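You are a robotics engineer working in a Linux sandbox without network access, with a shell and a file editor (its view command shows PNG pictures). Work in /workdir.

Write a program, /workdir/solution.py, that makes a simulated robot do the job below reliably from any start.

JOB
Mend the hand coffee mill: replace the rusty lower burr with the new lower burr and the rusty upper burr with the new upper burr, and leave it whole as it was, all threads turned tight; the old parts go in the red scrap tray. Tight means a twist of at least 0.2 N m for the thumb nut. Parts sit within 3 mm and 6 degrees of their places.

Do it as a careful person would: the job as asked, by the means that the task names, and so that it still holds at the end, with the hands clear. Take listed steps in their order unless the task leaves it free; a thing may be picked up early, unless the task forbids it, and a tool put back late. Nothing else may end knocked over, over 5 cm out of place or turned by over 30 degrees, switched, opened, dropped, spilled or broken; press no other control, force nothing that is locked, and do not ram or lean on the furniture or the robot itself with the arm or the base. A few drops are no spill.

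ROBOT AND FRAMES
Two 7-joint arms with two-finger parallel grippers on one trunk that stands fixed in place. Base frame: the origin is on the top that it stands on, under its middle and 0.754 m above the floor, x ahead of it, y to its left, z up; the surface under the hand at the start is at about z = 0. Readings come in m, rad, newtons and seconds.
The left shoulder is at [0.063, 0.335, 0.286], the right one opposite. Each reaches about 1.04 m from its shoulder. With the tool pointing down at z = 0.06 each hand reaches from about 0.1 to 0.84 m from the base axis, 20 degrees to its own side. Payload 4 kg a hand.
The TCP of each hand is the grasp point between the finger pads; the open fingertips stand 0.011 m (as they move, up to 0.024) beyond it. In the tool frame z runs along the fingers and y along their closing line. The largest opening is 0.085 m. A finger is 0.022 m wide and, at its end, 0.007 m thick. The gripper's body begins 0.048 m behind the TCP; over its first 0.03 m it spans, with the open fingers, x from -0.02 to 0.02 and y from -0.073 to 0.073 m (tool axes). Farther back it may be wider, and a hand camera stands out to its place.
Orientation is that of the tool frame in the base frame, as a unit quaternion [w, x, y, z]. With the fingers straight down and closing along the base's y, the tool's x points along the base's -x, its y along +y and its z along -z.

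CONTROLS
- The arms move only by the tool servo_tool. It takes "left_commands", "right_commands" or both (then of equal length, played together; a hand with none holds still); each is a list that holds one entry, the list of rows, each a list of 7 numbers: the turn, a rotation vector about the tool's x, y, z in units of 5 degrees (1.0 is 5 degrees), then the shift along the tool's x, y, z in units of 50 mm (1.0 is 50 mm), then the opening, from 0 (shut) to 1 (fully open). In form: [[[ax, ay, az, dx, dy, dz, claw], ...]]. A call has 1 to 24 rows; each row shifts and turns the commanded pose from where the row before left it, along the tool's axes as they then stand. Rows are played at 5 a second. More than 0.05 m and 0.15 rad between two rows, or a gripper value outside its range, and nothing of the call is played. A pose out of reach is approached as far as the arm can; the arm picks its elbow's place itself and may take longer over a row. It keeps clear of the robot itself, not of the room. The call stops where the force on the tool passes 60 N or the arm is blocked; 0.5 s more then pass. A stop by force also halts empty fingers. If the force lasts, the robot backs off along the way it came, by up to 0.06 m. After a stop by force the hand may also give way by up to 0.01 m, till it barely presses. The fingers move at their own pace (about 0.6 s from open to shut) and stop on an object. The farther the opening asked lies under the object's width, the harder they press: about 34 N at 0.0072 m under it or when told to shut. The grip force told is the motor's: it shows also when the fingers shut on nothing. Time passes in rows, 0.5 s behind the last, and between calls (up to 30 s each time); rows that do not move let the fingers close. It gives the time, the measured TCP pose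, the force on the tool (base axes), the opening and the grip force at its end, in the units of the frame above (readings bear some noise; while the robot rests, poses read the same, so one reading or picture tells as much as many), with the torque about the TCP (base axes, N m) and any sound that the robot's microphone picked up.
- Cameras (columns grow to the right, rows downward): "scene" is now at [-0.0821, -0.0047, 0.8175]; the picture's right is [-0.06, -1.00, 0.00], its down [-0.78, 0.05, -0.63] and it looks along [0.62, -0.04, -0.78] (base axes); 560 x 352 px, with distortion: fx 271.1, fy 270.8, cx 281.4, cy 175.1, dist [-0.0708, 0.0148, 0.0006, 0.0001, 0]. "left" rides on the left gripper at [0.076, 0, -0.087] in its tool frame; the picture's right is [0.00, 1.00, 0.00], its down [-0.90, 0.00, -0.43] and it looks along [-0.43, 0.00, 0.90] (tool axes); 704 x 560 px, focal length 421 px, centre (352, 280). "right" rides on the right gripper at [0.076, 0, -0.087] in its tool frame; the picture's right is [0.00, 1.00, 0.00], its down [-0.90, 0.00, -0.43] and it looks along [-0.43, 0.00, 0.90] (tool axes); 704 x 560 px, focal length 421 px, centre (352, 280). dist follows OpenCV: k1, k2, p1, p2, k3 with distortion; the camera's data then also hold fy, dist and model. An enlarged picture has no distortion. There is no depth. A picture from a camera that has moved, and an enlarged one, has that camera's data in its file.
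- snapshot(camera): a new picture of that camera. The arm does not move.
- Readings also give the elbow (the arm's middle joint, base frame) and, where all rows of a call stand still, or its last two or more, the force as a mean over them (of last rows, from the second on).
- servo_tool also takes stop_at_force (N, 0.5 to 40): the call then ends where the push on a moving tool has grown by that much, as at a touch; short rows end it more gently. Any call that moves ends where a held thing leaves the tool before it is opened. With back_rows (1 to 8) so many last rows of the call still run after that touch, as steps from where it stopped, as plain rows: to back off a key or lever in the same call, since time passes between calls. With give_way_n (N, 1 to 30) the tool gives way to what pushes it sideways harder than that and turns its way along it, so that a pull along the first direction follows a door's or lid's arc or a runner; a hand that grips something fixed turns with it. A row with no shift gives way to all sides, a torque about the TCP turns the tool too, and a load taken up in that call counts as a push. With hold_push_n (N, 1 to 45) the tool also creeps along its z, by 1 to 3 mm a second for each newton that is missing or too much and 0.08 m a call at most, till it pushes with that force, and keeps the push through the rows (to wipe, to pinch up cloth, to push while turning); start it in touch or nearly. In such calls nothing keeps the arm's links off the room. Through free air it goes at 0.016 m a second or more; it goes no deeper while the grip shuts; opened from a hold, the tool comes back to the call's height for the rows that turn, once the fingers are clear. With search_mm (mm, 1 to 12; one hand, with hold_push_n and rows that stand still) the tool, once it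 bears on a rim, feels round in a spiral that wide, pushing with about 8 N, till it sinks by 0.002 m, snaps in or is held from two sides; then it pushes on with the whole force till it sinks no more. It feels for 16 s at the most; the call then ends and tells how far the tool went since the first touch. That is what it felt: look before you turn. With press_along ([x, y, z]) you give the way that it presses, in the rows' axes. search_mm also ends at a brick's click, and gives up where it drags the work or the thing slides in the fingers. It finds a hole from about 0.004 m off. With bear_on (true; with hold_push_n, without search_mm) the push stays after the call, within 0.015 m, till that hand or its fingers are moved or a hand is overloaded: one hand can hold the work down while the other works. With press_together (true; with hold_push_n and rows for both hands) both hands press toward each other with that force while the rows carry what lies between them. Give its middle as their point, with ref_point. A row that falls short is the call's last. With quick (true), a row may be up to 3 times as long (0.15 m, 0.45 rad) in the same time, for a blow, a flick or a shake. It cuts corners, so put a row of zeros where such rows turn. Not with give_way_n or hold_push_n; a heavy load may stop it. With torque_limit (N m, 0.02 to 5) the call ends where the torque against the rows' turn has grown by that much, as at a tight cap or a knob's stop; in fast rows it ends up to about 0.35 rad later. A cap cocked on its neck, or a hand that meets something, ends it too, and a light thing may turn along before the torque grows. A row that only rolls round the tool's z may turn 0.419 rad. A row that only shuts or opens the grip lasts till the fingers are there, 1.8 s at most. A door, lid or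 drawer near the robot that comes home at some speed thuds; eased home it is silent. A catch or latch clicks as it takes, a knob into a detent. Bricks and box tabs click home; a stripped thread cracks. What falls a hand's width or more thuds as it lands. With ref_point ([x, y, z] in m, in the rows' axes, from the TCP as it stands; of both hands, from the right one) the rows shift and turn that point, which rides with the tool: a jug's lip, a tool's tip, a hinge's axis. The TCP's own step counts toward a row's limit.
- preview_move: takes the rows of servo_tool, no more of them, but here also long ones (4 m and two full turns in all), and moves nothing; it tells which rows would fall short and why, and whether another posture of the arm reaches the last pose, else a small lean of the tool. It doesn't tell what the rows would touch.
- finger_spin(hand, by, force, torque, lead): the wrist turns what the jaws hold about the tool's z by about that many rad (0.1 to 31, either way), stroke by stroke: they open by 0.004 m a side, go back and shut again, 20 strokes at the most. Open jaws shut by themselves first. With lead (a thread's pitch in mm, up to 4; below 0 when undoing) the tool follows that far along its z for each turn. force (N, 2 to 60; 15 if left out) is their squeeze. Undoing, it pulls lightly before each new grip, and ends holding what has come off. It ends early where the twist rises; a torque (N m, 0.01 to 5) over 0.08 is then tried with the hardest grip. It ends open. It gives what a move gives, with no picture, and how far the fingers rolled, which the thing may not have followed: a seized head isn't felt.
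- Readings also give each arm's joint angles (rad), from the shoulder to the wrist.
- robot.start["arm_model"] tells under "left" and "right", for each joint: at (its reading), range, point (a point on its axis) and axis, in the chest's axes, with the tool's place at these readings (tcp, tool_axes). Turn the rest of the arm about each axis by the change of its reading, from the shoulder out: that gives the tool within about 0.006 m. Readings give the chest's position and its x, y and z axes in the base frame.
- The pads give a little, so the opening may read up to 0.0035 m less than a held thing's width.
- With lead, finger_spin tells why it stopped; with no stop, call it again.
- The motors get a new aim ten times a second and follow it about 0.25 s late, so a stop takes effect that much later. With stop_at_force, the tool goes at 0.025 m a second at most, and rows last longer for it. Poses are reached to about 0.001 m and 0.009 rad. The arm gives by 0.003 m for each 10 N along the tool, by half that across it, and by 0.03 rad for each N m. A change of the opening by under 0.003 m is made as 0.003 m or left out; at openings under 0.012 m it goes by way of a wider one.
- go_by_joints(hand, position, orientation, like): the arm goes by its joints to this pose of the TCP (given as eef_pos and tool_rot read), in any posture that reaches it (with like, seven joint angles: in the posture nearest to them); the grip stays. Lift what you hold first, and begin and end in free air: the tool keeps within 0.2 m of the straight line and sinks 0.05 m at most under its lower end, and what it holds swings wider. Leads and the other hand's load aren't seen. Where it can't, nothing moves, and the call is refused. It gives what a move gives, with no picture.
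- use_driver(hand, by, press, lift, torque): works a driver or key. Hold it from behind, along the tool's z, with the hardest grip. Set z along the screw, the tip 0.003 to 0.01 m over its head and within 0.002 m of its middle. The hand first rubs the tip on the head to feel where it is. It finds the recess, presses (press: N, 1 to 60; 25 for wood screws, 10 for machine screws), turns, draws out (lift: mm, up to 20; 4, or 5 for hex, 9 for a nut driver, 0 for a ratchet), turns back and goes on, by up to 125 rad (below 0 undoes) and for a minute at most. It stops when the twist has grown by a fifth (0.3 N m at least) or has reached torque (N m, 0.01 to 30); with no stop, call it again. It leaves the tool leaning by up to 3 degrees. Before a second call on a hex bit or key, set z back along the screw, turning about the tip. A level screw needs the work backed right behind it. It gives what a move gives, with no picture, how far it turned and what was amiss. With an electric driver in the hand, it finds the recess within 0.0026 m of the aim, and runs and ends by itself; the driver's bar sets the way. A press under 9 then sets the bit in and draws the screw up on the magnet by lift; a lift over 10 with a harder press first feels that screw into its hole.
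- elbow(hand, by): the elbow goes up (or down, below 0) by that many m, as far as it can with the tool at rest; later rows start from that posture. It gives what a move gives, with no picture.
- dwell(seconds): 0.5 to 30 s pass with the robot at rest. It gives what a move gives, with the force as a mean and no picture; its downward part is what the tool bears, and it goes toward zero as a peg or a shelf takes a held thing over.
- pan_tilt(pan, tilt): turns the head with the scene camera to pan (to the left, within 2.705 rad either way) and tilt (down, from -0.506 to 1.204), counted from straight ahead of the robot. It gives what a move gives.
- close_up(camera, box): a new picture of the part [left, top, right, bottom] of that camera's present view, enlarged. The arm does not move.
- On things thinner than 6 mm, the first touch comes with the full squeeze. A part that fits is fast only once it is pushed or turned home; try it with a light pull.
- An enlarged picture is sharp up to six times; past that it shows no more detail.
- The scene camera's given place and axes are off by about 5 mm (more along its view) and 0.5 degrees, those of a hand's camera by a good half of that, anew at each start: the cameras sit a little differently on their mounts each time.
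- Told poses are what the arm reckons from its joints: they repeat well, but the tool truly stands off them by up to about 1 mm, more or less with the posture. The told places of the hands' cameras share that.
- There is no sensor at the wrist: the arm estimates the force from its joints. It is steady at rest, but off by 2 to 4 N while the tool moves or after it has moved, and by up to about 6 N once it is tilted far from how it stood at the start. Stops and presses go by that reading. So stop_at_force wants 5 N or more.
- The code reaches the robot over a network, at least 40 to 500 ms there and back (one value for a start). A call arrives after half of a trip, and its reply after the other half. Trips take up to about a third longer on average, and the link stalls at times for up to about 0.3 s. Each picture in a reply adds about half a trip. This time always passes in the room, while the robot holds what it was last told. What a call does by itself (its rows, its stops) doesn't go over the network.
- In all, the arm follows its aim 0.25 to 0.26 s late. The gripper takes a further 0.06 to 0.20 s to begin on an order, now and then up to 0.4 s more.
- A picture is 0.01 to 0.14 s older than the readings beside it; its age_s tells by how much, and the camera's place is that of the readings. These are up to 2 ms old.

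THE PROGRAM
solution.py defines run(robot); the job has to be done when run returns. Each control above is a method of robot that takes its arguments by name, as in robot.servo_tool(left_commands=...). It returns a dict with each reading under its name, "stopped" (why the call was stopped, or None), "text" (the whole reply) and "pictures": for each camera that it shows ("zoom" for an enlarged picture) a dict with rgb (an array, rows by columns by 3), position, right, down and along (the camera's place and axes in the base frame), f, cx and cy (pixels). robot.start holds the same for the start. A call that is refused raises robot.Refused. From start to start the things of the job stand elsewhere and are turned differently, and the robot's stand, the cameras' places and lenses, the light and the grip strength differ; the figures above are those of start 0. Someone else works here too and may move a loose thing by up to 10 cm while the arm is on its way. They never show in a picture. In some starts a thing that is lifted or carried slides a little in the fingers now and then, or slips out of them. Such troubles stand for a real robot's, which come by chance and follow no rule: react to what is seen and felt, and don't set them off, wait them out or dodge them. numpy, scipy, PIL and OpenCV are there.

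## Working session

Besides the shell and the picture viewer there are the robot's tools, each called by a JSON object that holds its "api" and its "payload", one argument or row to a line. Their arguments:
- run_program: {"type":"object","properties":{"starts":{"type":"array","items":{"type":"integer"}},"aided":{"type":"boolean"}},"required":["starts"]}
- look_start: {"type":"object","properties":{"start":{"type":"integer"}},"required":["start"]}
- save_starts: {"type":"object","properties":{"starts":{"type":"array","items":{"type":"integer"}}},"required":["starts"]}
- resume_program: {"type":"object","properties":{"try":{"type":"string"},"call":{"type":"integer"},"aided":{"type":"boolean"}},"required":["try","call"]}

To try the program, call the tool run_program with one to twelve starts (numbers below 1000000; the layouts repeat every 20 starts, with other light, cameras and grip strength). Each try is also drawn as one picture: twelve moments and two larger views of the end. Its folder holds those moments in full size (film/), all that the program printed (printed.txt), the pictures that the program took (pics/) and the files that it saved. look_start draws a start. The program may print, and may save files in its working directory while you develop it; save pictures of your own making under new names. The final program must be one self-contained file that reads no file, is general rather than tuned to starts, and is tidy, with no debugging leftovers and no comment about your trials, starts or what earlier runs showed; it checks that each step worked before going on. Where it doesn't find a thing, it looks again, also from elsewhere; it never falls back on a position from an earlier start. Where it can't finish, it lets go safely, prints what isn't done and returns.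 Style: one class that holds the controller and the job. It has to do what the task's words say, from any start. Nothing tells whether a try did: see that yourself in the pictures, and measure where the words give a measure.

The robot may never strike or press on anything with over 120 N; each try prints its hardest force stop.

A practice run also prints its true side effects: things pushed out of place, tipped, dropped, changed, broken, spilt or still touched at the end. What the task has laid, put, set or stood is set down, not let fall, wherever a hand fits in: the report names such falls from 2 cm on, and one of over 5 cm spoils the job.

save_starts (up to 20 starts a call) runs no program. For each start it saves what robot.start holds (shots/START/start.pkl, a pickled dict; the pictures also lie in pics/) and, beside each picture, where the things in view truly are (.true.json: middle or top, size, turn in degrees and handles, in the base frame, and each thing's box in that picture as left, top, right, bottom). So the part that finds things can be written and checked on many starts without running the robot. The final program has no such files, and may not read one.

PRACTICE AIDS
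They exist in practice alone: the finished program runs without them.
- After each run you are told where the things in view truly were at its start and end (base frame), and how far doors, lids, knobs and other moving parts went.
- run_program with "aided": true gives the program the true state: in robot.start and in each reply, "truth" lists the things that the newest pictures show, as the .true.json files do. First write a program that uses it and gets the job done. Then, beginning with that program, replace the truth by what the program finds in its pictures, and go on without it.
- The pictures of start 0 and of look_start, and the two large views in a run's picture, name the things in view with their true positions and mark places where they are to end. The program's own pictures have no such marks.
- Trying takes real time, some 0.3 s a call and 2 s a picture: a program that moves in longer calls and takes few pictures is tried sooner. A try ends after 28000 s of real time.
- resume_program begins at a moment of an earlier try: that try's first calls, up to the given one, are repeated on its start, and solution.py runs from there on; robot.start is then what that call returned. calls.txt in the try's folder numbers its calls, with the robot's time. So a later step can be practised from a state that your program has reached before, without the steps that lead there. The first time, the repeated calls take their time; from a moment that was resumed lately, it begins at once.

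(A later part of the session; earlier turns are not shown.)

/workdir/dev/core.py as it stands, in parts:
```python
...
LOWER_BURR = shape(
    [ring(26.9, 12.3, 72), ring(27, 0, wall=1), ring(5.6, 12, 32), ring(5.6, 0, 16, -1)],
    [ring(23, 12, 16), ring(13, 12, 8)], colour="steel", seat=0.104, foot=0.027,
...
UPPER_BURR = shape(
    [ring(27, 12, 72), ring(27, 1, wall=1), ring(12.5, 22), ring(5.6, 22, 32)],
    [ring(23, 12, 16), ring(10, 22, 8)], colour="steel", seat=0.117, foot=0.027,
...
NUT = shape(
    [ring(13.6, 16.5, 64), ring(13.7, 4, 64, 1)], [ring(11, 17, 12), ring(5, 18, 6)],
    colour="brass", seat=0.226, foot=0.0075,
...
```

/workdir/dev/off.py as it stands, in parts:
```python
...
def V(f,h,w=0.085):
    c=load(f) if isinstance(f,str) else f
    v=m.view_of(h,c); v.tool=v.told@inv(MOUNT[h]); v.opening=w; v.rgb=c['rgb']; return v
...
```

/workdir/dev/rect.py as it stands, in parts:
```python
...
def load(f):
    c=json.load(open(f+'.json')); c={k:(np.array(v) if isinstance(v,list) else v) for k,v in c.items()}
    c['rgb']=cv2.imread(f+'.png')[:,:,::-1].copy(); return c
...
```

```bash
cd /workdir; cat runs/006_start0/solution.py | sed -n '/^def run/,$p'; echo -------; cat runs/008_start0/solution.py | sed -n '/^def run/,$p'; cat dev/rect.py; cat dev/mont.py
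```

```text
def run(robot):
    try: job(robot)
    except RuntimeError as e: print('ABORT',e); robot.snapshot(camera='left'); robot.snapshot(camera='right')
def job(robot):
    b=B(robot); h='right'; L='left'
    b.go(h,*camat(M+0.238*Z,0,25.4,0.19)); b.zoom(h,M+0.238*Z,6); b.snap(h); b.tr('crank')
    b.go(h,M+[0,0.021,0.29],O(-90,0),w=0.035)
    b.safe(h,M+[0,0.021,0.2505],step=0.01)
    b.go(h,w=0); b.zoom(h,M+0.238*Z,3); b.tr('crank')
    b.safe(h,M+[0,0.021,0.285],stop_at_force=15); b.zoom(h,M+0.265*Z,3); b.tr('crank')
    b.go(h,CR+[0,0.021,0.28])
    b.go(h,CR+[0,0.021,0.04]); b.zoom(h,CR+0.025*Z,3); b.tr('crank')
    b.go(h,CR+[0,0.021,0.022],step=0.001,stop_at_force=5)
    b.go(h,w=0.04); b.by(h,0.1*Z)
    b.go(h,*camat(CR+[0,0.04,0],0,0,0.22)); b.snap(h); b.tr('crank')
    b.go(h,*camat(M+0.17*Z,70,80,0.28),w=0.085)
    # hopper
    b.go(L,*camat(M+0.25*Z,-90,25.4,0.17)); b.zoom(L,M+0.25*Z,6); b.zoom(L,M+0.25*Z,2)
    d=np.array([-0.0428,0,0])
    b.go(L,M+d+0.29*Z,O(-90,0),w=0.014)
    b.safe(L,M+d+0.229*Z,stop_at_force=10)
    b.go(L,w=0); b.zoom(h,M+0.2*Z,2); b.tr('hopper','housing')
    b.safe(L,M+d+0.25*Z,stop_at_force=25); b.zoom(h,M+0.2*Z,2); b.tr('hopper','housing')
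    b.go(L,M+d+0.33*Z); b.snap(L);b.snap(h); b.tr('hopper','housing')
    b.go(L,HO+d+0.32*Z); b.go(L,HO+d+0.075*Z)
    b.go(L,HO+d+0.06*Z,step=0.001,stop_at_force=5)
    b.go(L,w=0.016); b.by(L,0.1*Z); b.snap(L); b.tr('hopper')
    b.by(L,0.15*Z)
    # housing
    R=O(-90,50); g=-R@G
    b.go(L,M+g+0.28*Z,R,w=0.08); b.snap(L); b.zoom(h,M+0.16*Z,2.5)
    b.go(L,M+g+0.19*Z)
    b.safe(L,M+g+0.167*Z,stop_at_force=10)
    b.go(L,w=0); b.snap(L); b.tr('housing')
    b.safe(L,M+g+0.22*Z,stop_at_force=25); b.zoom(h,M+0.17*Z,2); b.tr('housing','burr')
    b.go(L,M+g+0.33*Z); b.snap(L); b.snap(h); b.tr('housing'); b.zoom(h,M+0.13*Z,3.5)
    b.go(L,HS+g+0.32*Z); b.go(L,HS+g+0.073*Z)
    b.go(L,HS+g+0.058*Z,step=0.001,stop_at_force=5)
    b.go(L,w=0.08); b.by(L,0.07*Z); b.snap(L); b.tr('housing')
    b.by(L,0.15*Z)
    for name,zg,zb,w,yy,dz in(('upper',0.151,0.129,0.045,0.215,0.004),('lower',0.1245,0.116,0.072,0.277,0)):
        g=-R@(G+[0,0,dz])
        b.go(L,M+g+0.28*Z,R,w=w); b.zoom(L,M+0.14*Z,3)
        b.go(L,M+g+(zg+0.02)*Z)
        b.safe(L,M+g+zg*Z,stop_at_force=10)
        b.go(L,w=0); b.snap(L); b.zoom(h,M+0.18*Z,1.5); b.tr('rusty')
        b.safe(L,M+g+(zg+0.26-zb)*Z,stop_at_force=20);  b.zoom(L,M+0.27*Z,2); b.zoom(h,M+0.26*Z,4); b.tr('rusty'); b.zoom(h,M+0.12*Z,3.5); b.tr('rusty')
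        P=M+[0.04,yy,0.016+zg-zb]
        b.go(L,[*(P+g)[:2],0.3]); b.go(L,P+g+0.04*Z);  b.go(L,P+g+0.008*Z,stop_at_force=6)
        b.go(L,P+g-0.004*Z,step=0.001,stop_at_force=5)
        b.go(L,w=w-0.008); b.by(L,0.1*Z); b.snap(L); b.tr('rusty','tray'); b.by(L,0.16*Z)
    b.go(L,M+g+0.28*Z,R); b.zoom(L,M+0.2*Z,2.5)
-------
def run(robot):
    try: job(robot)
    except RuntimeError as e: print('ABORT',e); robot.snapshot(camera='left'); robot.snapshot(camera='right')
def job(robot):
    b=B(robot); h='right'; L='left'
    def down(a,z,name,step=0.002,F=6):
        for i in range(3):
            p=b.cmd[a][0].copy(); p[2]=z
            if b.pose(a)[0][2]<z+0.003: return
            o=b.go(a,p,step=step,stop_at_force=F,tag='down')
            if not o['stopped'] or b.pose(a)[0][2]<z+0.004: return
            b.go(a,still=2,hold_push_n=6,search_mm=4,press_along=(b.cmd[a][1].T@-Z).tolist(),tag='search')
            b.zoom(a,[*M[:2],b.pose(a)[0][2]-0.01],2); b.tr(name,'base')
        raise RuntimeError('stuck')
    b.go(L,*camat(M+0.2*Z,-80,80,0.3),w=0.085)
    R=O(70,50)
    for name,P,zg,zb,w,dz,err in(('new lower',[0.486,-0.175,0.012],0.1245,0.116,0.072,0,[0.0,0.0,0]),('new upper',[0.545,-0.25,0.012],0.151,0.129,0.045,0.004,[-0.001,0.0005,0])):
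        g=-R@(G+[0,0,dz]); P=np.array(P)+(zg-zb)*Z
        b.go(h,[*P[:2],0.28],R,w=w); b.go(h,P+g+0.07*Z); b.zoom(h,P,2)
        b.go(h,P+g+0.02*Z); b.go(h,P+g,stop_at_force=8)
        for k in range(3):
            b.go(h,w=0)
            for dzz in (0.01,0.02,0.04):
                o=b.by(h,dzz*Z,step=0.005,tag='lift'); b.zoom(h,P+0.03*Z,2); b.tr(name)
                if o['stopped']: break
            if not o['stopped']: break
            b.go(h,w=w); b.go(h,P+g,stop_at_force=8)
        b.go(h,[*(P+g)[:2],0.3]); b.go(h,M+g+(zg-zb+0.27)*Z); b.go(h,M+g+err+(zg-zb+0.254)*Z); b.zoom(h,M+0.27*Z,2); b.tr(name)
        down(h,g[2]+zg-zb+0.21,name)
        b.go(h,b.cmd[h][0]*[1,1,0]+(g[2]+zg+0.004)*Z,stop_at_force=12)
        b.by(h,-0.008*Z,step=0.001,stop_at_force=5)
        b.go(h,w=w); b.by(h,0.16*Z); b.zoom(h,M+0.14*Z,3); b.tr(name,'base')
    b.go(h,*camat(M+0.17*Z,70,80,0.28),w=0.085)
    R=O(-90,50); g=-R@G; P=HS+[0.0005,0.001,0.063]
    b.go(L,[*P[:2],0.3],R,w=0.08); b.go(L,P+g+0.08*Z); b.zoom(L,P,1.5); b.go(L,P+g+0.02*Z); b.safe(L,P+g,stop_at_force=8); b.go(L,w=0)
    b.go(L,P*[1,1,0]+g+0.335*Z); b.go(L,M+g+0.335*Z+[0.002,0.001,0]); b.snap(L); b.tr('housing'); b.by(L,-0.11*Z)
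    b.by(L,-0.045*Z,stop_at_force=6); down(L,g[2]+0.166,'housing')
    b.go(L,w=0.08); b.by(L,0.12*Z); b.zoom(L,M+0.17*Z,2); b.tr('housing','base')
    d=np.array([-0.0428,0,0])
    b.go(L,HO+d+0.3*Z,O(-90,0),w=0.016); b.go(L,HO+d+0.09*Z); b.safe(L,HO+d+0.065*Z,stop_at_force=8); b.go(L,w=0)
    b.go(L,HO+d+0.32*Z); b.go(L,M+d+[0.002,0.001,0.33]); b.by(L,-0.08*Z);  b.snap(L); b.tr('hopper'); down(L,0.228,'hopper')
    b.go(L,w=0.016); b.by(L,0.08*Z); b.snap(L); b.tr('housing','base','hopper')
    b.go(L,*camat(M+0.24*Z,-80,80,0.3),w=0.085)
    g=np.array([0,0.021,0])
    b.go(h,CR+g+0.3*Z,O(0,0),w=0.04); b.go(h,CR+g+0.06*Z,O(-90,0)); b.go(h,CR+g+0.0262*Z,stop_at_force=8); b.go(h,w=0)
    b.go(h,CR+g+0.28*Z); b.go(h,M+g+0.29*Z); b.go(h,M+g+[0.001,0.001,0.28]); b.zoom(h,M+0.26*Z,3); b.tr('crank')
    down(h,0.2495,'crank')
    b.go(h,w=0.04); b.by(h,0.06*Z); b.snap(h); b.tr('crank','base')
    b.go(h,NUT+0.3*Z,O(0,0)); b.go(h,NUT+[0.0005,0,0.05]); b.zoom(h,NUT+0.01*Z,2.5); b.go(h,NUT+[0.0005,0,0.0285],stop_at_force=8); b.go(h,w=0); b.zoom(h,NUT+0.01*Z,2.5)
    b.go(h,NUT+0.29*Z); b.go(h,M+0.30*Z,O(110,0)); b.go(h,M+[0.001,0,0.282],O(190,0)); b.zoom(h,M+0.26*Z,2.5); b.tr('nut','crank')
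    down(h,0.2695,'nut')
    for i in range(7):
        o=b.go(h,b.cmd[h][0]-0.001*Z,roll=300,astep=0.41,tag='tighten',torque_limit=0.35)
        b.zoom(L,M+0.24*Z,6); b.tr('nut','crank','base')
        if o['stopped']:
            o=b.go(h,roll=20,astep=0.04,tag='tighten2',torque_limit=0.5)
            b.zoom(L,M+0.24*Z,6); b.tr('nut','crank','base')
            if i>3: break
        b.go(h,w=0.042,still=2,tag='open')
        hd=np.degrees(np.arctan2(b.cmd[h][1][1,0],b.cmd[h][1][0,0]))
        b.go(h,roll=-((190-hd)%360),astep=0.41,tag='back')
        b.go(h,w=0)
    b.go(h,w=0.042,still=2,tag='open'); b.by(h,0.06*Z); b.snap(h); b.tr('')
import json,numpy as np,cv2
def load(f):
    c=json.load(open(f+'.json')); c={k:(np.array(v) if isinstance(v,list) else v) for k,v in c.items()}
    c['rgb']=cv2.imread(f+'.png')[:,:,::-1].copy(); return c
def proj(c,P):
    d=P-c['position']; z=d@c['along']
    return np.stack([c['cx']+c['f']*(d@c['right'])/z,c['cy']+c['f']*(d@c['down'])/z],-1)
def rect(c,O,u0,u1,z0,z1,s=6,U=None,V=None,gam=0.6,g=10):
    O=np.array(O,float)
    if U is None:
        d=O-c['position']; U=np.array([d[1],-d[0],0]); U/=np.linalg.norm(U)
    V=np.array([0,0,1.]) if V is None else np.array(V); U=np.array(U)
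    u=np.arange(u0,u1,1/s); z=np.arange(z1,z0,-1/s)
    P=O+u[None,:,None]*U/1000+z[:,None,None]*V/1000
    m=(proj(c,P)-0.5).astype(np.float32)
    im=cv2.remap(c['rgb'],m[...,0],m[...,1],cv2.INTER_CUBIC)
    im=(255*(im/255)**gam).astype(np.uint8)[:,:,::-1].copy(); ov=im.copy()
    for a in range(int(np.ceil(u0/g)*g),u1,g):
        x=int((a-u0)*s); cv2.line(ov,(x,0),(x,9999),(255,255,0),1); cv2.putText(im,str(a),(x+1,10),0,0.35,(0,0,255))
    for a in range(int(np.ceil(z0/g)*g),z1,g):
        y=int((z1-a)*s); cv2.line(ov,(0,y),(9999,y),(255,255,0),1); cv2.putText(im,str(a),(0,y-1),0,0.35,(0,0,255))
    return cv2.addWeighted(im,0.75,ov,0.25,0)
def hcat(ims):
    h=max(i.shape[0] for i in ims); return np.hstack([np.pad(i,((0,h-i.shape[0]),(0,4),(0,0))) for i in ims])
import sys
from PIL import Image, ImageDraw
out=sys.argv[1]; n=int(sys.argv[2]); sc=float(sys.argv[3]); fs=sys.argv[4:]
ims=[Image.open(f).convert('RGB') for f in fs]
ims=[i.resize((int(i.width*sc),int(i.height*sc)),Image.LANCZOS) for i in ims]
w=max(i.width for i in ims);h=max(i.height for i in ims)
M=Image.new('RGB',(w*n,h*((len(ims)+n-1)//n)))
for k,i in enumerate(ims):
    ImageDraw.Draw(i).text((2,2),'/'.join(fs[k].replace('/pics','').split('/')[-2:]),fill=(0,255,255))
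    M.paste(i,(w*(k%n),h*(k//n)))
M.save(out)
```

```bash
cd /workdir; ls shots/1 shots/1/pics; cat shots/1/pics/*scene.true.json | python3 -c "
import sys,json
d=json.load(sys.stdin)
print(type(d))
for t in (d if isinstance(d,list) else d.get('things',d)): print(t)
"; python3 - <<'E'
import pickle
s=pickle.load(open('/workdir/shots/1/start.pkl','rb'))
print(s.keys()); print(s['text']); print(s['arm_model'])
print({k:(v if k!='rgb' else v.shape) for k,v in s['pictures']['scene'].items()})
E
```

```text
shots/1:
pics
start.pkl

shots/1/pics:
000_left.json
000_left.png
000_left.true.json
000_right.json
000_right.png
000_right.true.json
000_scene.json
000_scene.png
000_scene.true.json
<class 'dict'>
{'name': 'new lower burr', 'centre': [0.674, -0.278, 0.013], 'size': [0.054, 0.054, 0.013], 'yaw': -77.0, 'tilt': 14, 'foot_top_z': [-0.001, 0.027], 'box': [334, 175, 349, 186]}
{'name': 'new upper burr', 'centre': [0.595, -0.3, 0.023], 'size': [0.054, 0.054, 0.022], 'yaw': 90.0, 'tilt': 0, 'foot_top_z': [0.012, 0.034], 'box': [345, 187, 360, 201]}
{'name': 'burr housing', 'centre': [0.555, -0.03, 0.139], 'size': [0.078, 0.078, 0.07], 'yaw': 90.0, 'tilt': 0, 'foot_top_z': [0.104, 0.174], 'box': [269, 174, 293, 199]}
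{'name': 'bean hopper', 'centre': [0.555, -0.03, 0.191], 'size': [0.09, 0.09, 0.054], 'yaw': 90.0, 'tilt': 0, 'foot_top_z': [0.164, 0.218], 'box': [267, 156, 295, 181]}
{'name': 'mill crank', 'centre': [0.555, 0.014, 0.246], 'size': [0.105, 0.026, 0.044], 'yaw': 90.0, 'tilt': 0, 'foot_top_z': [0.224, 0.268], 'box': [248, 152, 284, 166]}
{'name': 'thumb nut', 'centre': [0.555, -0.03, 0.247], 'size': [0.028, 0.028, 0.018], 'yaw': 90.0, 'tilt': 0, 'foot_top_z': [0.238, 0.256], 'box': [276, 153, 286, 163]}
{'name': 'mill scrap', 'top': [0.595, 0.225, 0.016], 'size': [0.144, 0.084], 'yaw': 90.0}
{'name': 'coffee mill leaflet', 'centre': [0.225, -0.03, 0.133], 'size': [0.42, 0.193, 0.265], 'yaw': 90.0, 'tilt': 0, 'foot_top_z': [0.0, 0.265], 'box': [186, 263, 389, 338]}
{'name': 'coffee mill base', 'centre': [0.558, -0.03, 0.131], 'size': [0.15, 0.155, 0.238], 'yaw': 90.0, 'tilt': 0, 'foot_top_z': [0.012, 0.25], 'box': [260, 166, 303, 224]}
{'name': 'oak work board', 'centre': [0.53, -0.03, 0.006], 'size': [0.68, 0.24, 0.012], 'yaw': 90.0, 'tilt': 0, 'foot_top_z': [0.0, 0.012], 'box': [179, 185, 384, 246]}
dict_keys(['stopped', 'text', 'time', 'left_eef_pos', 'left_tool_rot', 'left_contact_force', 'left_wrist_torque', 'left_gripper_width', 'left_grip_force', 'left_joint angles', 'left_elbow', 'right_eef_pos', 'right_tool_rot', 'right_contact_force', 'right_wrist_torque', 'right_gripper_width', 'right_grip_force', 'right_joint angles', 'right_elbow', 'chest position', 'chest axes', 'head pan, tilt', 'pictures', 'arm_model'])
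time: 0.0
left_eef_pos: [0.3601, 0.1076, 0.4165]
left_tool_rot: [0.0, 0.0, 1.0, 0.0]
left_contact_force: [-0.1, 0.0, 0.0]
left_wrist_torque: [0.0, -0.03, -0.02]
left_gripper_width: 0.0853
left_grip_force: 0.0
left_joint angles: [0.642, 0.143, 0.01, 1.353, -0.002, 1.646, 2.51]
left_elbow: [0.1109, 0.298, 0.702]
right_eef_pos: [0.4196, -0.1879, 0.3834]
right_tool_rot: [0.0, 0.0, 1.0, 0.001]
right_contact_force: [-0.2, 0.0, 0.3]
right_wrist_torque: [0.0, -0.02, 0.01]
right_gripper_width: 0.0853
right_grip_force: 0.0
right_joint angles: [-0.325, 0.288, -0.956, 1.4, 0.234, 1.573, 2.531]
right_elbow: [0.166, -0.3741, 0.691]
chest position: [-0.0001, 0.0, 0.2858]
chest axes: [[1.0, 0.0, 0.0], [0.0, 1.0, 0.0], [0.0, 0.0, 1.0]]
head pan, tilt: [-0.044, 0.81]
{'left': {'at': [0.64158, 0.14312, 0.00977, 1.35246, -0.00192, 1.64602, 2.50961], 'range': [[-3.05433, 3.05433], [-2.19911, 2.19911], [-3.05433, 3.05433], [0.03491, 2.53073], [-3.05433, 3.05433], [-2.04204, 2.04204], [-3.05433, 3.05433]], 'point': [[0.06, 0.33, -0.1283], [0.0632, 0.3343, 0.0], [0.0911, 0.3214, 0.2083], [0.1114, 0.2983, 0.4165], [0.2753, 0.1704, 0.4321], [0.3604, 0.1078, 0.4401], [0.3602, 0.1076, 0.2726]], 'axis': [[0.0, 0.0, -1.0], [0.5985, 0.8011, 0.0], [0.1143, -0.0854, 0.9898], [0.5907, 0.8069, 0.0014], [0.8045, -0.5892, 0.0751], [0.5909, 0.8068, -0.0006], [-0.0003, -0.0005, -1.0]], 'slides': [False, False, False, False, False, False, False], 'tcp': [0.3602, 0.1076, 0.1306], 'tool_axes': [[-1.0, 0.0001, 0.0003], [0.0001, 1.0, -0.0005], [-0.0003, -0.0005, -1.0]]}, 'right': {'at': [-0.32533, 0.28798, -0.95714, 1.39958, 0.23318, 1.57167, 2.5302], 'range': [[-3.05433, 3.05433], [-2.19911, 2.19911], [-3.05433, 3.05433], [0.03491, 2.53073], [-3.05433, 3.05433], [-2.04204, 2.04204], [-3.05433, 3.05433]], 'point':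 [[0.06, -0.33, -0.1283], [0.0583, -0.3351, 0.0], [0.1128, -0.3602, 0.2018], [0.1659, -0.3743, 0.405], [0.333, -0.2496, 0.4069], [0.4197, -0.1886, 0.4072], [0.4196, -0.1882, 0.2397]], 'axis': [[0.0, 0.0, 1.0], [0.3197, 0.9475, 0.0], [-0.2691, 0.0908, -0.9588], [-0.5587, 0.7962, 0.2322], [-0.8189, -0.5739, -0.0023], [-0.5739, 0.8189, 0.0011], [-0.0005, -0.0017, 1.0]], 'slides': [False, False, False, False, False, False, False], 'tcp': [0.4197, -0.1879, 0.0977], 'tool_axes': [[-1.0, 0.0, -0.0005], [0.0, 1.0, 0.0017], [0.0005, 0.0017, -1.0]]}}
{'position': array([-0.0775, -0.0036,  0.8243]), 'right': array([-0.0435, -0.9991,  0.    ]), 'down': array([-0.723 ,  0.0315, -0.6901]), 'along': array([ 0.6895, -0.03  , -0.7237]), 'f': 283.8, 'cx': 281.4, 'cy': 175.1, 'fy': 283.5, 'dist': array([-0.0708,  0.0148,  0.0006,  0.0001,  0.    ]), 'model': 'radial', 'age_s': 0.021, 'rgb': (352, 560, 3)}
```

View /workdir/start0/pics/000_scene.png

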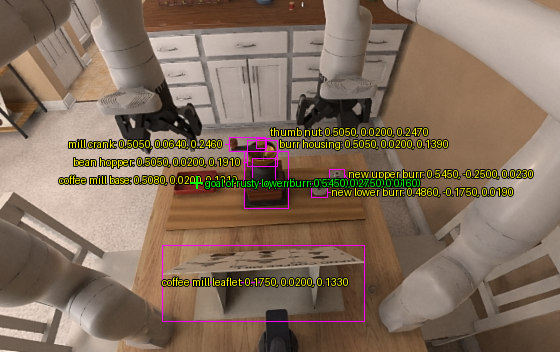

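```bash
cd /workdir; sed -i 's/ring(26.9, 12.3, 72), ring(27, 0, wall=1), ring(5.6, 12, 32), ring(5.6, 0, 16, -1)/ring(27.9, 12.3, 72), ring(28, 0, wall=1), ring(5.5, 12, 32), ring(5.5, 0, 16, -1)/; s/ring(27, 12, 72), ring(27, 1, wall=1), ring(12.5, 22), ring(5.6, 22, 32)/ring(28, 12, 72), ring(28, 1, wall=1), ring(13, 22), ring(5.5, 22, 32)/; s/ring(13.6, 16.5, 64), ring(13.7, 4, 64, 1)/ring(14.1, 16.5, 64), ring(14.2, 4, 64, 1)/' dev/core.py; python3 /tmp/t.py
```

```text
/174_zoom [-2.18 -1.04  0.33  0.02 -0.01  0.    0.63] 0.0 [-2.39 -1.44  2.78  0.6   0.53  0.    0.83] 0.1 0.04
/188_zoom [-2.57 -1.17  0.54  0.05 -0.03  0.    0.58] 0.1 [-2.86 -1.74  3.37  0.05  0.26  0.    0.91] 0.1 0.03
/195_zoom [-3.22 -1.6  -0.07  0.   -0.01  0.    0.67] 0.3 [-3.3  -1.55 -2.08  0.31 -0.03  0.    0.77] 6.2 0.03
/198_zoom [-1.58 -1.27  0.38  0.07 -0.03  0.    0.56] 0.0 [-1.65 -1.92  3.2  -0.52 -0.22  0.    0.78] 0.1 0.04
/219_zoom [-2.93 -1.92 -0.03  0.1  -0.07  0.    0.61] 0.0 [-2.9  -1.42  0.49  1.83 -0.4   0.    0.67] 1.9 0.04
/124_zoom [ 0.26 -0.03  0.32 -0.04  0.    0.    0.76] 0.0 [ 0.25 -0.05  1.86 -0.45  0.04  0.    0.85] 0.3 0.04
/146_zoom [-1.04  0.11  0.19 -0.02  0.01  0.    0.85] 0.0 [-1.1   0.07  0.89 -0.51  0.39  0.    0.88] 0.2 0.03
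/224_zoom [-0.44  1.01  0.39  0.05  0.04  0.    0.76] 0.0 [-0.6   1.22  1.19  0.21  0.23  0.    0.8 ] 0.1 0.04
/230_left [-0.39  0.75  0.61 -0.03  0.05  0.    0.65] 0.0 [-0.62  0.9   1.58  0.12  0.28  0.    0.77] 0.1 0.03
/237_zoom [-0.67  0.75  0.39  0.05  0.07  0.    0.74] 0.0 [-0.9   0.9   1.32  0.14  0.31  0.    0.79] 0.1 0.04
/089_left [ 1.39 -1.14  0.52  0.17 -0.31  0.    0.72] 0.0 [-0.08 -2.19  2.19 -0.27  0.05  0.    0.88] 0.3 0.03
/098_left [ 1.01 -0.94  0.46  0.1  -0.07  0.    0.69] 0.0 [ 0.48 -1.49  1.91 -0.11  0.18  0.    0.76] 0.2 0.04
058_right [-2.15  0.73  0.06 -0.   -0.    0.17  0.54] 0.0 [-1.79  0.33  4.52 -1.52 -0.31  0.25  0.63] 0.4 0.03
075_right [-2.19 -0.62 -0.02  0.01 -0.01  0.34  0.53] 8.1 [-2.33 -0.48 -0.68  1.1  -1.03 -0.24  0.55] 1.9 0.04
/260_zoom [-0.64  1.38  0.14 -0.01  0.02 -0.34  0.64] 0.0 [-0.57 -0.54  3.77 -0.06 -0.05  0.    0.87] 7.4 0.03
266_right [ 0.65  0.51  0.   -0.03 -0.01  0.    0.43] 4.5 [ 0.69 -0.51  3.81  0.34 -1.08 -0.24  0.5 ] 3.0 0.04
/270_zoom [-2.98  0.92  0.06  0.01  0.04  0.    0.58] 0.0 [-2.15  1.29  2.36 -0.12  1.79  0.    0.73] 0.5 0.03
/277_zoom [ 2.04  0.17  0.12  0.01 -0.02  0.    0.64] 0.7 [ 1.57  0.25  1.13 -0.45 -2.16  0.    0.78] 0.4 0.03
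310_right [-1.98  2.23  0.09 -0.01  0.02  0.    0.41] 0.0 [-0.29  1.12  4.64  1.    2.85  0.    0.72] 0.7 0.03
/101_left [-0.62 -0.03  0.13 -0.04  0.01  0.09  0.56] 0.1 [-1.35 -4.11  1.45 -2.9   0.67  0.44  0.66] 2.1 0.03
```

View /tmp/a.png

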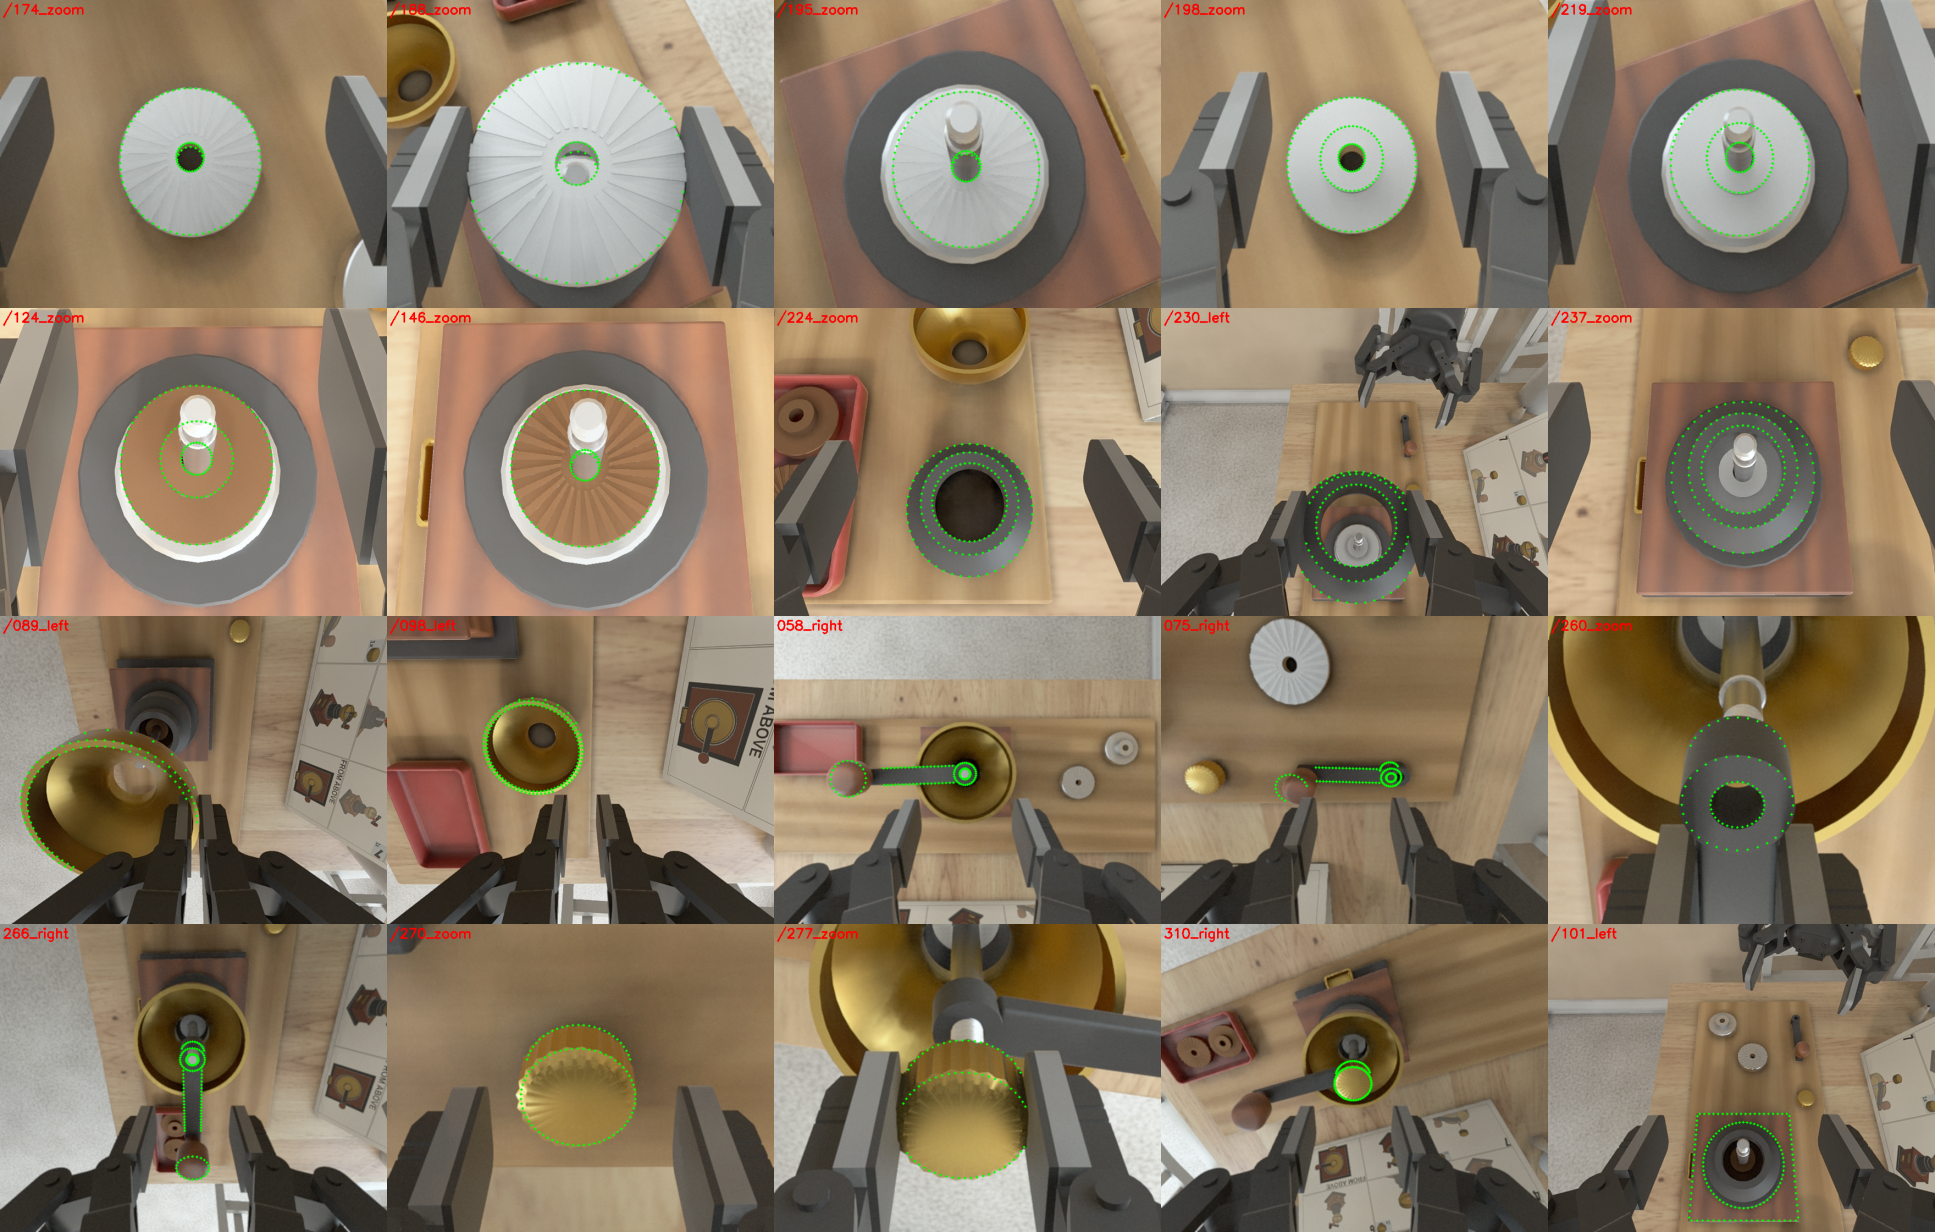

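```bash
cd /workdir; grep -n -E "tighten|open|back" runs/008_start0/printed.txt | cut -c1-520 | tail -18; echo; grep -n -E "search|down" runs/008_start0/printed.txt | cut -c1-700 | head -16
```

```text
106:r go tighten t 499.4 rt 433 p [0.5038, 0.0184, 0.2697] e [ 1.4 -1.5 -0.5] [-0.1 -0.2 -0.6] F [2.4, -3.2, -2.7] T [-0.16, 0.02, 0.05] w 0.0276 g 33.5 j [1.1, 0.8, 1.1, 1.1, -0.7, 1.6, -2.2] []
110:r go open t 502.5 rt 441 p [0.5038, 0.0184, 0.2696] e [ 1.4 -1.5 -0.6] [-0.1 -0.1 -0.7] F [0.8, -0.1, -0.9] T [-0.04, 0.01, 0.03] w 0.0416 g 0.0 j [1.1, 0.8, 1.0, 1.1, -0.7, 1.6, -2.2] []
111:r go back t 508.2 rt 445 p [0.5027, 0.0199, 0.2698] e [ 0.3  0.  -0.4] [ 0.2 -0.1  0.2] F [-0.2, 0.9, 0.6] T [-0.2, -0.05, -0.04] w 0.0416 g 0.0 j [0.2, 0.8, -1.1, 1.0, 0.7, 1.6, 2.2] []
113:r go tighten t 515.5 rt 468 p [0.5037, 0.0187, 0.2685] e [ 1.3 -1.2 -0.7] [ 0.1 -0.3 -0.5] F [4.0, -0.6, -0.6] T [-0.36, 0.23, 0.08] w 0.0276 g 34.1 j [1.2, 0.8, 1.2, 1.1, -0.7, 1.6, -2.1] []
117:r go open t 518.0 rt 474 p [0.5025, 0.02, 0.2687] e [ 0.1  0.1 -0.5] [ 0.1 -0.3  0.1] F [0.5, -0.9, 0.2] T [-0.03, 0.03, 0.01] w 0.0416 g 0.0 j [1.2, 0.8, 1.2, 1.1, -0.7, 1.6, -2.1] []
118:r go back t 523.6 rt 478 p [0.5027, 0.02, 0.2691] e [ 0.3  0.1 -0.1] [ 0.2 -0.1 -0. ] F [-0.4, 1.4, -0.4] T [-0.23, -0.08, -0.07] w 0.0416 g 0.0 j [0.2, 0.9, -1.2, 1.0, 0.8, 1.6, 2.2] []
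120:r go tighten t 531.5 rt 504 p [0.5038, 0.0187, 0.2675] e [ 1.4 -1.2 -0.7] [-0.1 -0.1 -0.8] F [2.1, -2.2, -1.0] T [-0.07, 0.2, 0.0] w 0.0276 g 34.1 j [1.2, 0.8, 1.2, 1.1, -0.8, 1.6, -2.1] []
124:r go open t 534.0 rt 510 p [0.503, 0.0198, 0.2673] e [ 0.6 -0.1 -0.9] [-0.1 -0.1 -0.2] F [1.8, 1.2, -0.9] T [-0.24, 0.14, 0.0] w 0.0416 g 0.1 j [1.2, 0.8, 1.2, 1.1, -0.8, 1.6, -2.1] []
125:r go back t 539.6 rt 515 p [0.5028, 0.0197, 0.2666] e [ 0.4 -0.2 -1.6] [0.1 0.1 0.1] F [0.2, 0.3, -0.5] T [-0.18, -0.01, -0.06] w 0.0416 g 0.0 j [0.2, 0.9, -1.1, 1.0, 0.7, 1.6, 2.2] []
127:r go tighten t 547.4 rt 541 p [0.5035, 0.0186, 0.2655] e [ 1.1 -1.3 -1.7] [ 0.  -0.2 -0.6] F [1.3, -0.9, -0.2] T [-0.32, -0.08, 0.02] w 0.0276 g 34.0 j [1.2, 0.8, 1.2, 1.1, -0.7, 1.6, -2.1] []
131:r go open t 549.9 rt 548 p [0.5028, 0.0199, 0.2662] e [ 0.4  0.  -1. ] [ 0.2 -0.2 -0.2] F [0.0, 0.3, -1.0] T [-0.08, -0.1, -0.04] w 0.0416 g 0.0 j [1.2, 0.8, 1.1, 1.1, -0.7, 1.6, -2.1] []
132:r go back t 556.0 rt 552 p [0.5016, 0.0206, 0.2668] e [-0.8  0.7 -0.4] [ 0.1 -0.2 -0.2] F [1.1, -0.6, -0.2] T [-0.04, 0.13, -0.15] w 0.0416 g 0.0 j [0.2, 0.9, -1.2, 1.0, 0.8, 1.6, 2.2] []
134:r go tighten t 563.5 rt 578 p [0.5047, 0.0201, 0.2655] e [ 2.3  0.2 -0.7] [ -0.4  -0.3 100.5] F [-3.2, 0.0, -0.1] T [-0.16, -0.08, -0.28] w 0.0276 g 33.6 j [0.9, 0.7, 0.5, 1.1, -0.3, 1.4, -0.6] ['stopped in row 10 (right hand): the torque grew by the amount asked; the commanded pose is now the measured one']
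138:r go tighten2 t 567.2 rt 592 p [0.5054, 0.0196, 0.2656] e [ 0.7 -0.5  0.1] [-0.2 -0.2 10.5] F [-0.9, 1.0, 0.3] T [-0.24, 0.07, -0.2] w 0.0276 g 34.2 j [0.9, 0.7, 0.6, 1.1, -0.3, 1.4, -0.8] ['stopped in row 7 (right hand): the torque grew by the amount asked; the commanded pose is now the measured one']
142:r go open t 569.9 rt 599 p [0.5054, 0.0196, 0.2657] e [0.  0.  0.1] [-0.   0.   0.8] F [-0.5, 1.1, 0.2] T [-0.24, 0.05, 0.01] w 0.0416 g 0.0 j [0.9, 0.7, 0.6, 1.1, -0.3, 1.4, -0.8] []

17:r go down t 320.5 rt 61 p [0.502, 0.0132, 0.2315] e [-0.8 -0.7 -0.3] [0.  0.  0.1] F [0.5, -1.2, -6.6] T [0.73, -0.24, 0.17] w 0.056 g 34.4 j [-0.4, 0.8, -1.2, 2.0, 0.6, 0.2, 0.3] []
39:r go down t 363.2 rt 153 p [0.501, 0.0101, 0.2481] e [ 0.3 -1.4  0.3] [-0.2  0.  -0. ] F [1.8, -1.2, -6.9] T [0.56, -0.04, 0.25] w 0.026 g 34.5 j [-0.5, 0.8, -1.2, 2.0, 0.5, 0.2, 0.4] []
57:l go down t 400.7 rt 236 p [0.5061, 0.0252, 0.183] e [-0.9 -2.3  3.7] [-0.   0.1  0.1] F [-3.4, -0.1, 0.7] T [0.07, 0.11, 0.14] w 0.0536 g 33.3 j [0.2, 0.6, 0.1, 1.8, -1.2, 1.0, 2.3] []
70:l go down t 425.0 rt 288 p [0.4637, 0.0196, 0.2308] e [-0.5 -1.4  2.8] [ 0.  -0.2  0.5] F [-1.9, 0.9, 3.0] T [-0.02, -0.17, 0.13] w 0.0044 g 30.9 j [0.7, 0.5, 0.2, 1.4, -0.1, 1.2, 1.0] []
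85:r go down t 454.3 rt 340 p [0.505, 0.0416, 0.2721] e [-1.  -0.4 22.6] [-0.1  0.1 -0. ] F [-0.4, -0.6, -1.0] T [0.03, 0.02, 0.0] w 0.014 g 34.0 j [0.4, 0.8, -0.6, 1.0, 0.4, 1.5, -2.5] ["stopped in row 7 (right hand): the force on the tool changed by as much as was asked; the commanded pose now lies on the row's line, as far along as the tool got"]
86:r go search t 459.4 rt 354 p [0.505, 0.0412, 0.2482] e [  0.   -0.4 -23.9] [-0.1 -0.2 -0.8] F [1.3, 1.0, 1.0] T [-0.13, 0.13, -0.01] w 0.014 g 33.9 j [0.4, 0.8, -0.6, 1.0, 0.4, 1.5, -2.5] ['the right tool went since the first touch: [-0.0002, -0.0002, -0.0133]', 'stopped in row 3 (right hand): it sank and bears again, or is held from two sides; the commanded pose is now the measured one']
102:r go down t 487.5 rt 393 p [0.5062, 0.0199, 0.2785] e [ 0.2 -0.1  9. ] [-0.1 -0.   0.2] F [-1.0, -1.1, 1.3] T [0.08, -0.09, -0.02] w 0.0276 g 34.7 j [0.2, 1.0, -1.5, 1.0, 1.0, 1.8, 2.1] ["stopped in row 5 (right hand): the force on the tool changed by as much as was asked; the commanded pose now lies on the row's line, as far along as the tool got"]
103:r go search t 493.2 rt 411 p [0.5024, 0.0199, 0.2712] e [-3.8  0.  -7.3] [-0.   0.1 -0. ] F [0.2, 2.0, 0.6] T [-0.26, -0.09, -0.04] w 0.0276 g 34.0 j [0.2, 1.0, -1.5, 1.0, 1.0, 1.8, 2.1] ['the right tool went since the first touch: [-0.0035, 0.0001, -0.0073]', 'stopped in row 3 (right hand): it sank and bears again, or is held from two sides; the commanded pose is now the measured one']
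```

{"api": "save_starts", "payload": {
  "starts": [101,222,343,464,585,706]
}}

```text
shots/101: start.pkl, pics/000_scene.true.json, pics/000_right.true.json, pics/000_left.true.json
shots/222: start.pkl, pics/000_scene.true.json, pics/000_right.true.json, pics/000_left.true.json
shots/343: start.pkl, pics/000_scene.true.json, pics/000_right.true.json, pics/000_left.true.json
shots/464: start.pkl, pics/000_scene.true.json, pics/000_right.true.json, pics/000_left.true.json
shots/585: start.pkl, pics/000_scene.true.json, pics/000_right.true.json, pics/000_left.true.json
shots/706: start.pkl, pics/000_scene.true.json, pics/000_right.true.json, pics/000_left.true.json
```

```bash
cd /workdir; python3 - <<'E'
import json
for s in (101,222,343,464,585,706):
    d=json.load(open(f'shots/{s}/pics/000_scene.true.json'))
    print(s,[(t['name'][:9],t.get('centre')) for t in d['things'] if t['name'] in('new lower burr','thumb nut','oak work board')])
E
cd dev; python3 - <<'E'
from off import *
a='/workdir/runs/006_start0/pics/'; b='/workdir/runs/008_start0/pics/'
def col(f,h,pts):
    v=V(f,h)
    for n,(x,y) in pts.items():
        x,y=int(x/.55),int(y/.55); r,g,bl=v.image[y-2:y+3,x-2:x+3].mean((0,1)); print(f[-9:],n,'r-g %.2f g-b %.2f light %.2f'%(r-g,g-bl,g-np.percentile(v.image[:,:,1],65)))
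col(a+'124_zoom','left',{'rust':(150,170),'plate':(90,40),'board':(370,30)})
col(b+'224_zoom','left',{'rust':(45,110),'tray':(80,90),'board':(140,100),'table':(340,290),'housing':(150,230),'hopper':(170,20),'hopper2':(230,30),'shadow':(185,110)})
col(b+'310_right','right',{'rust':(25,125),'tray':(10,140),'board':(60,180),'nut':(190,160),'knob':(90,185),'crank':(130,172),'table':(60,70)})
col(a+'075_right','right',{'nut':(43,160),'knob':(135,170),'crank':(180,160),'board':(200,100),'burr':(110,40)})
E
```

```text
101 [('new lower', [0.674, -0.277, 0.013]), ('thumb nut', [0.555, -0.03, 0.247])]
222 [('new lower', [0.711, -0.258, 0.007]), ('thumb nut', [0.555, -0.03, 0.247]), ('oak work ', [0.53, -0.03, 0.006])]
343 [('new lower', [0.518, -0.26, 0.019]), ('thumb nut', [0.555, -0.03, 0.247])]
464 [('new lower', [0.46, -0.247, 0.019]), ('thumb nut', [0.505, 0.02, 0.247]), ('oak work ', [0.48, 0.02, 0.006])]
585 [('new lower', [0.564, -0.226, 0.019]), ('thumb nut', [0.555, -0.03, 0.247])]
706 [('new lower', [0.518, -0.262, 0.019]), ('thumb nut', [0.555, -0.03, 0.247])]
/124_zoom rust r-g 0.37 g-b 0.42 light -0.07
/124_zoom plate r-g 0.47 g-b 0.34 light 0.04
/124_zoom board r-g 0.07 g-b 0.11 light 0.12
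/224_zoom rust r-g 0.41 g-b 0.39 light -1.12
/224_zoom tray r-g 0.76 g-b 0.12 light -1.12
/224_zoom board r-g 0.26 g-b 0.42 light -0.03
/224_zoom table r-g 0.17 g-b 0.25 light 0.38
/224_zoom housing r-g 0.03 g-b 0.04 light -0.58
/224_zoom hopper r-g 0.38 g-b 1.07 light -0.44
/224_zoom hopper2 r-g 0.45 g-b 1.44 light -0.53
/224_zoom shadow r-g 0.24 g-b 0.38 light -0.28
310_right rust r-g 0.34 g-b 0.37 light -0.43
310_right tray r-g 0.97 g-b 0.16 light -1.60
310_right board r-g 0.20 g-b 0.30 light 0.22
310_right nut r-g 0.21 g-b 0.70 light 0.06
310_right knob r-g 0.40 g-b 0.23 light -0.54
310_right crank r-g 0.00 g-b 0.04 light -0.70
310_right table r-g 0.14 g-b 0.22 light 0.27
075_right nut r-g 0.17 g-b 0.69 light 0.41
075_right knob r-g 0.38 g-b 0.23 light -0.32
075_right crank r-g 0.02 g-b 0.04 light -0.87
075_right board r-g 0.24 g-b 0.41 light -0.05
075_right burr r-g -0.03 g-b 0.01 light 0.49
```

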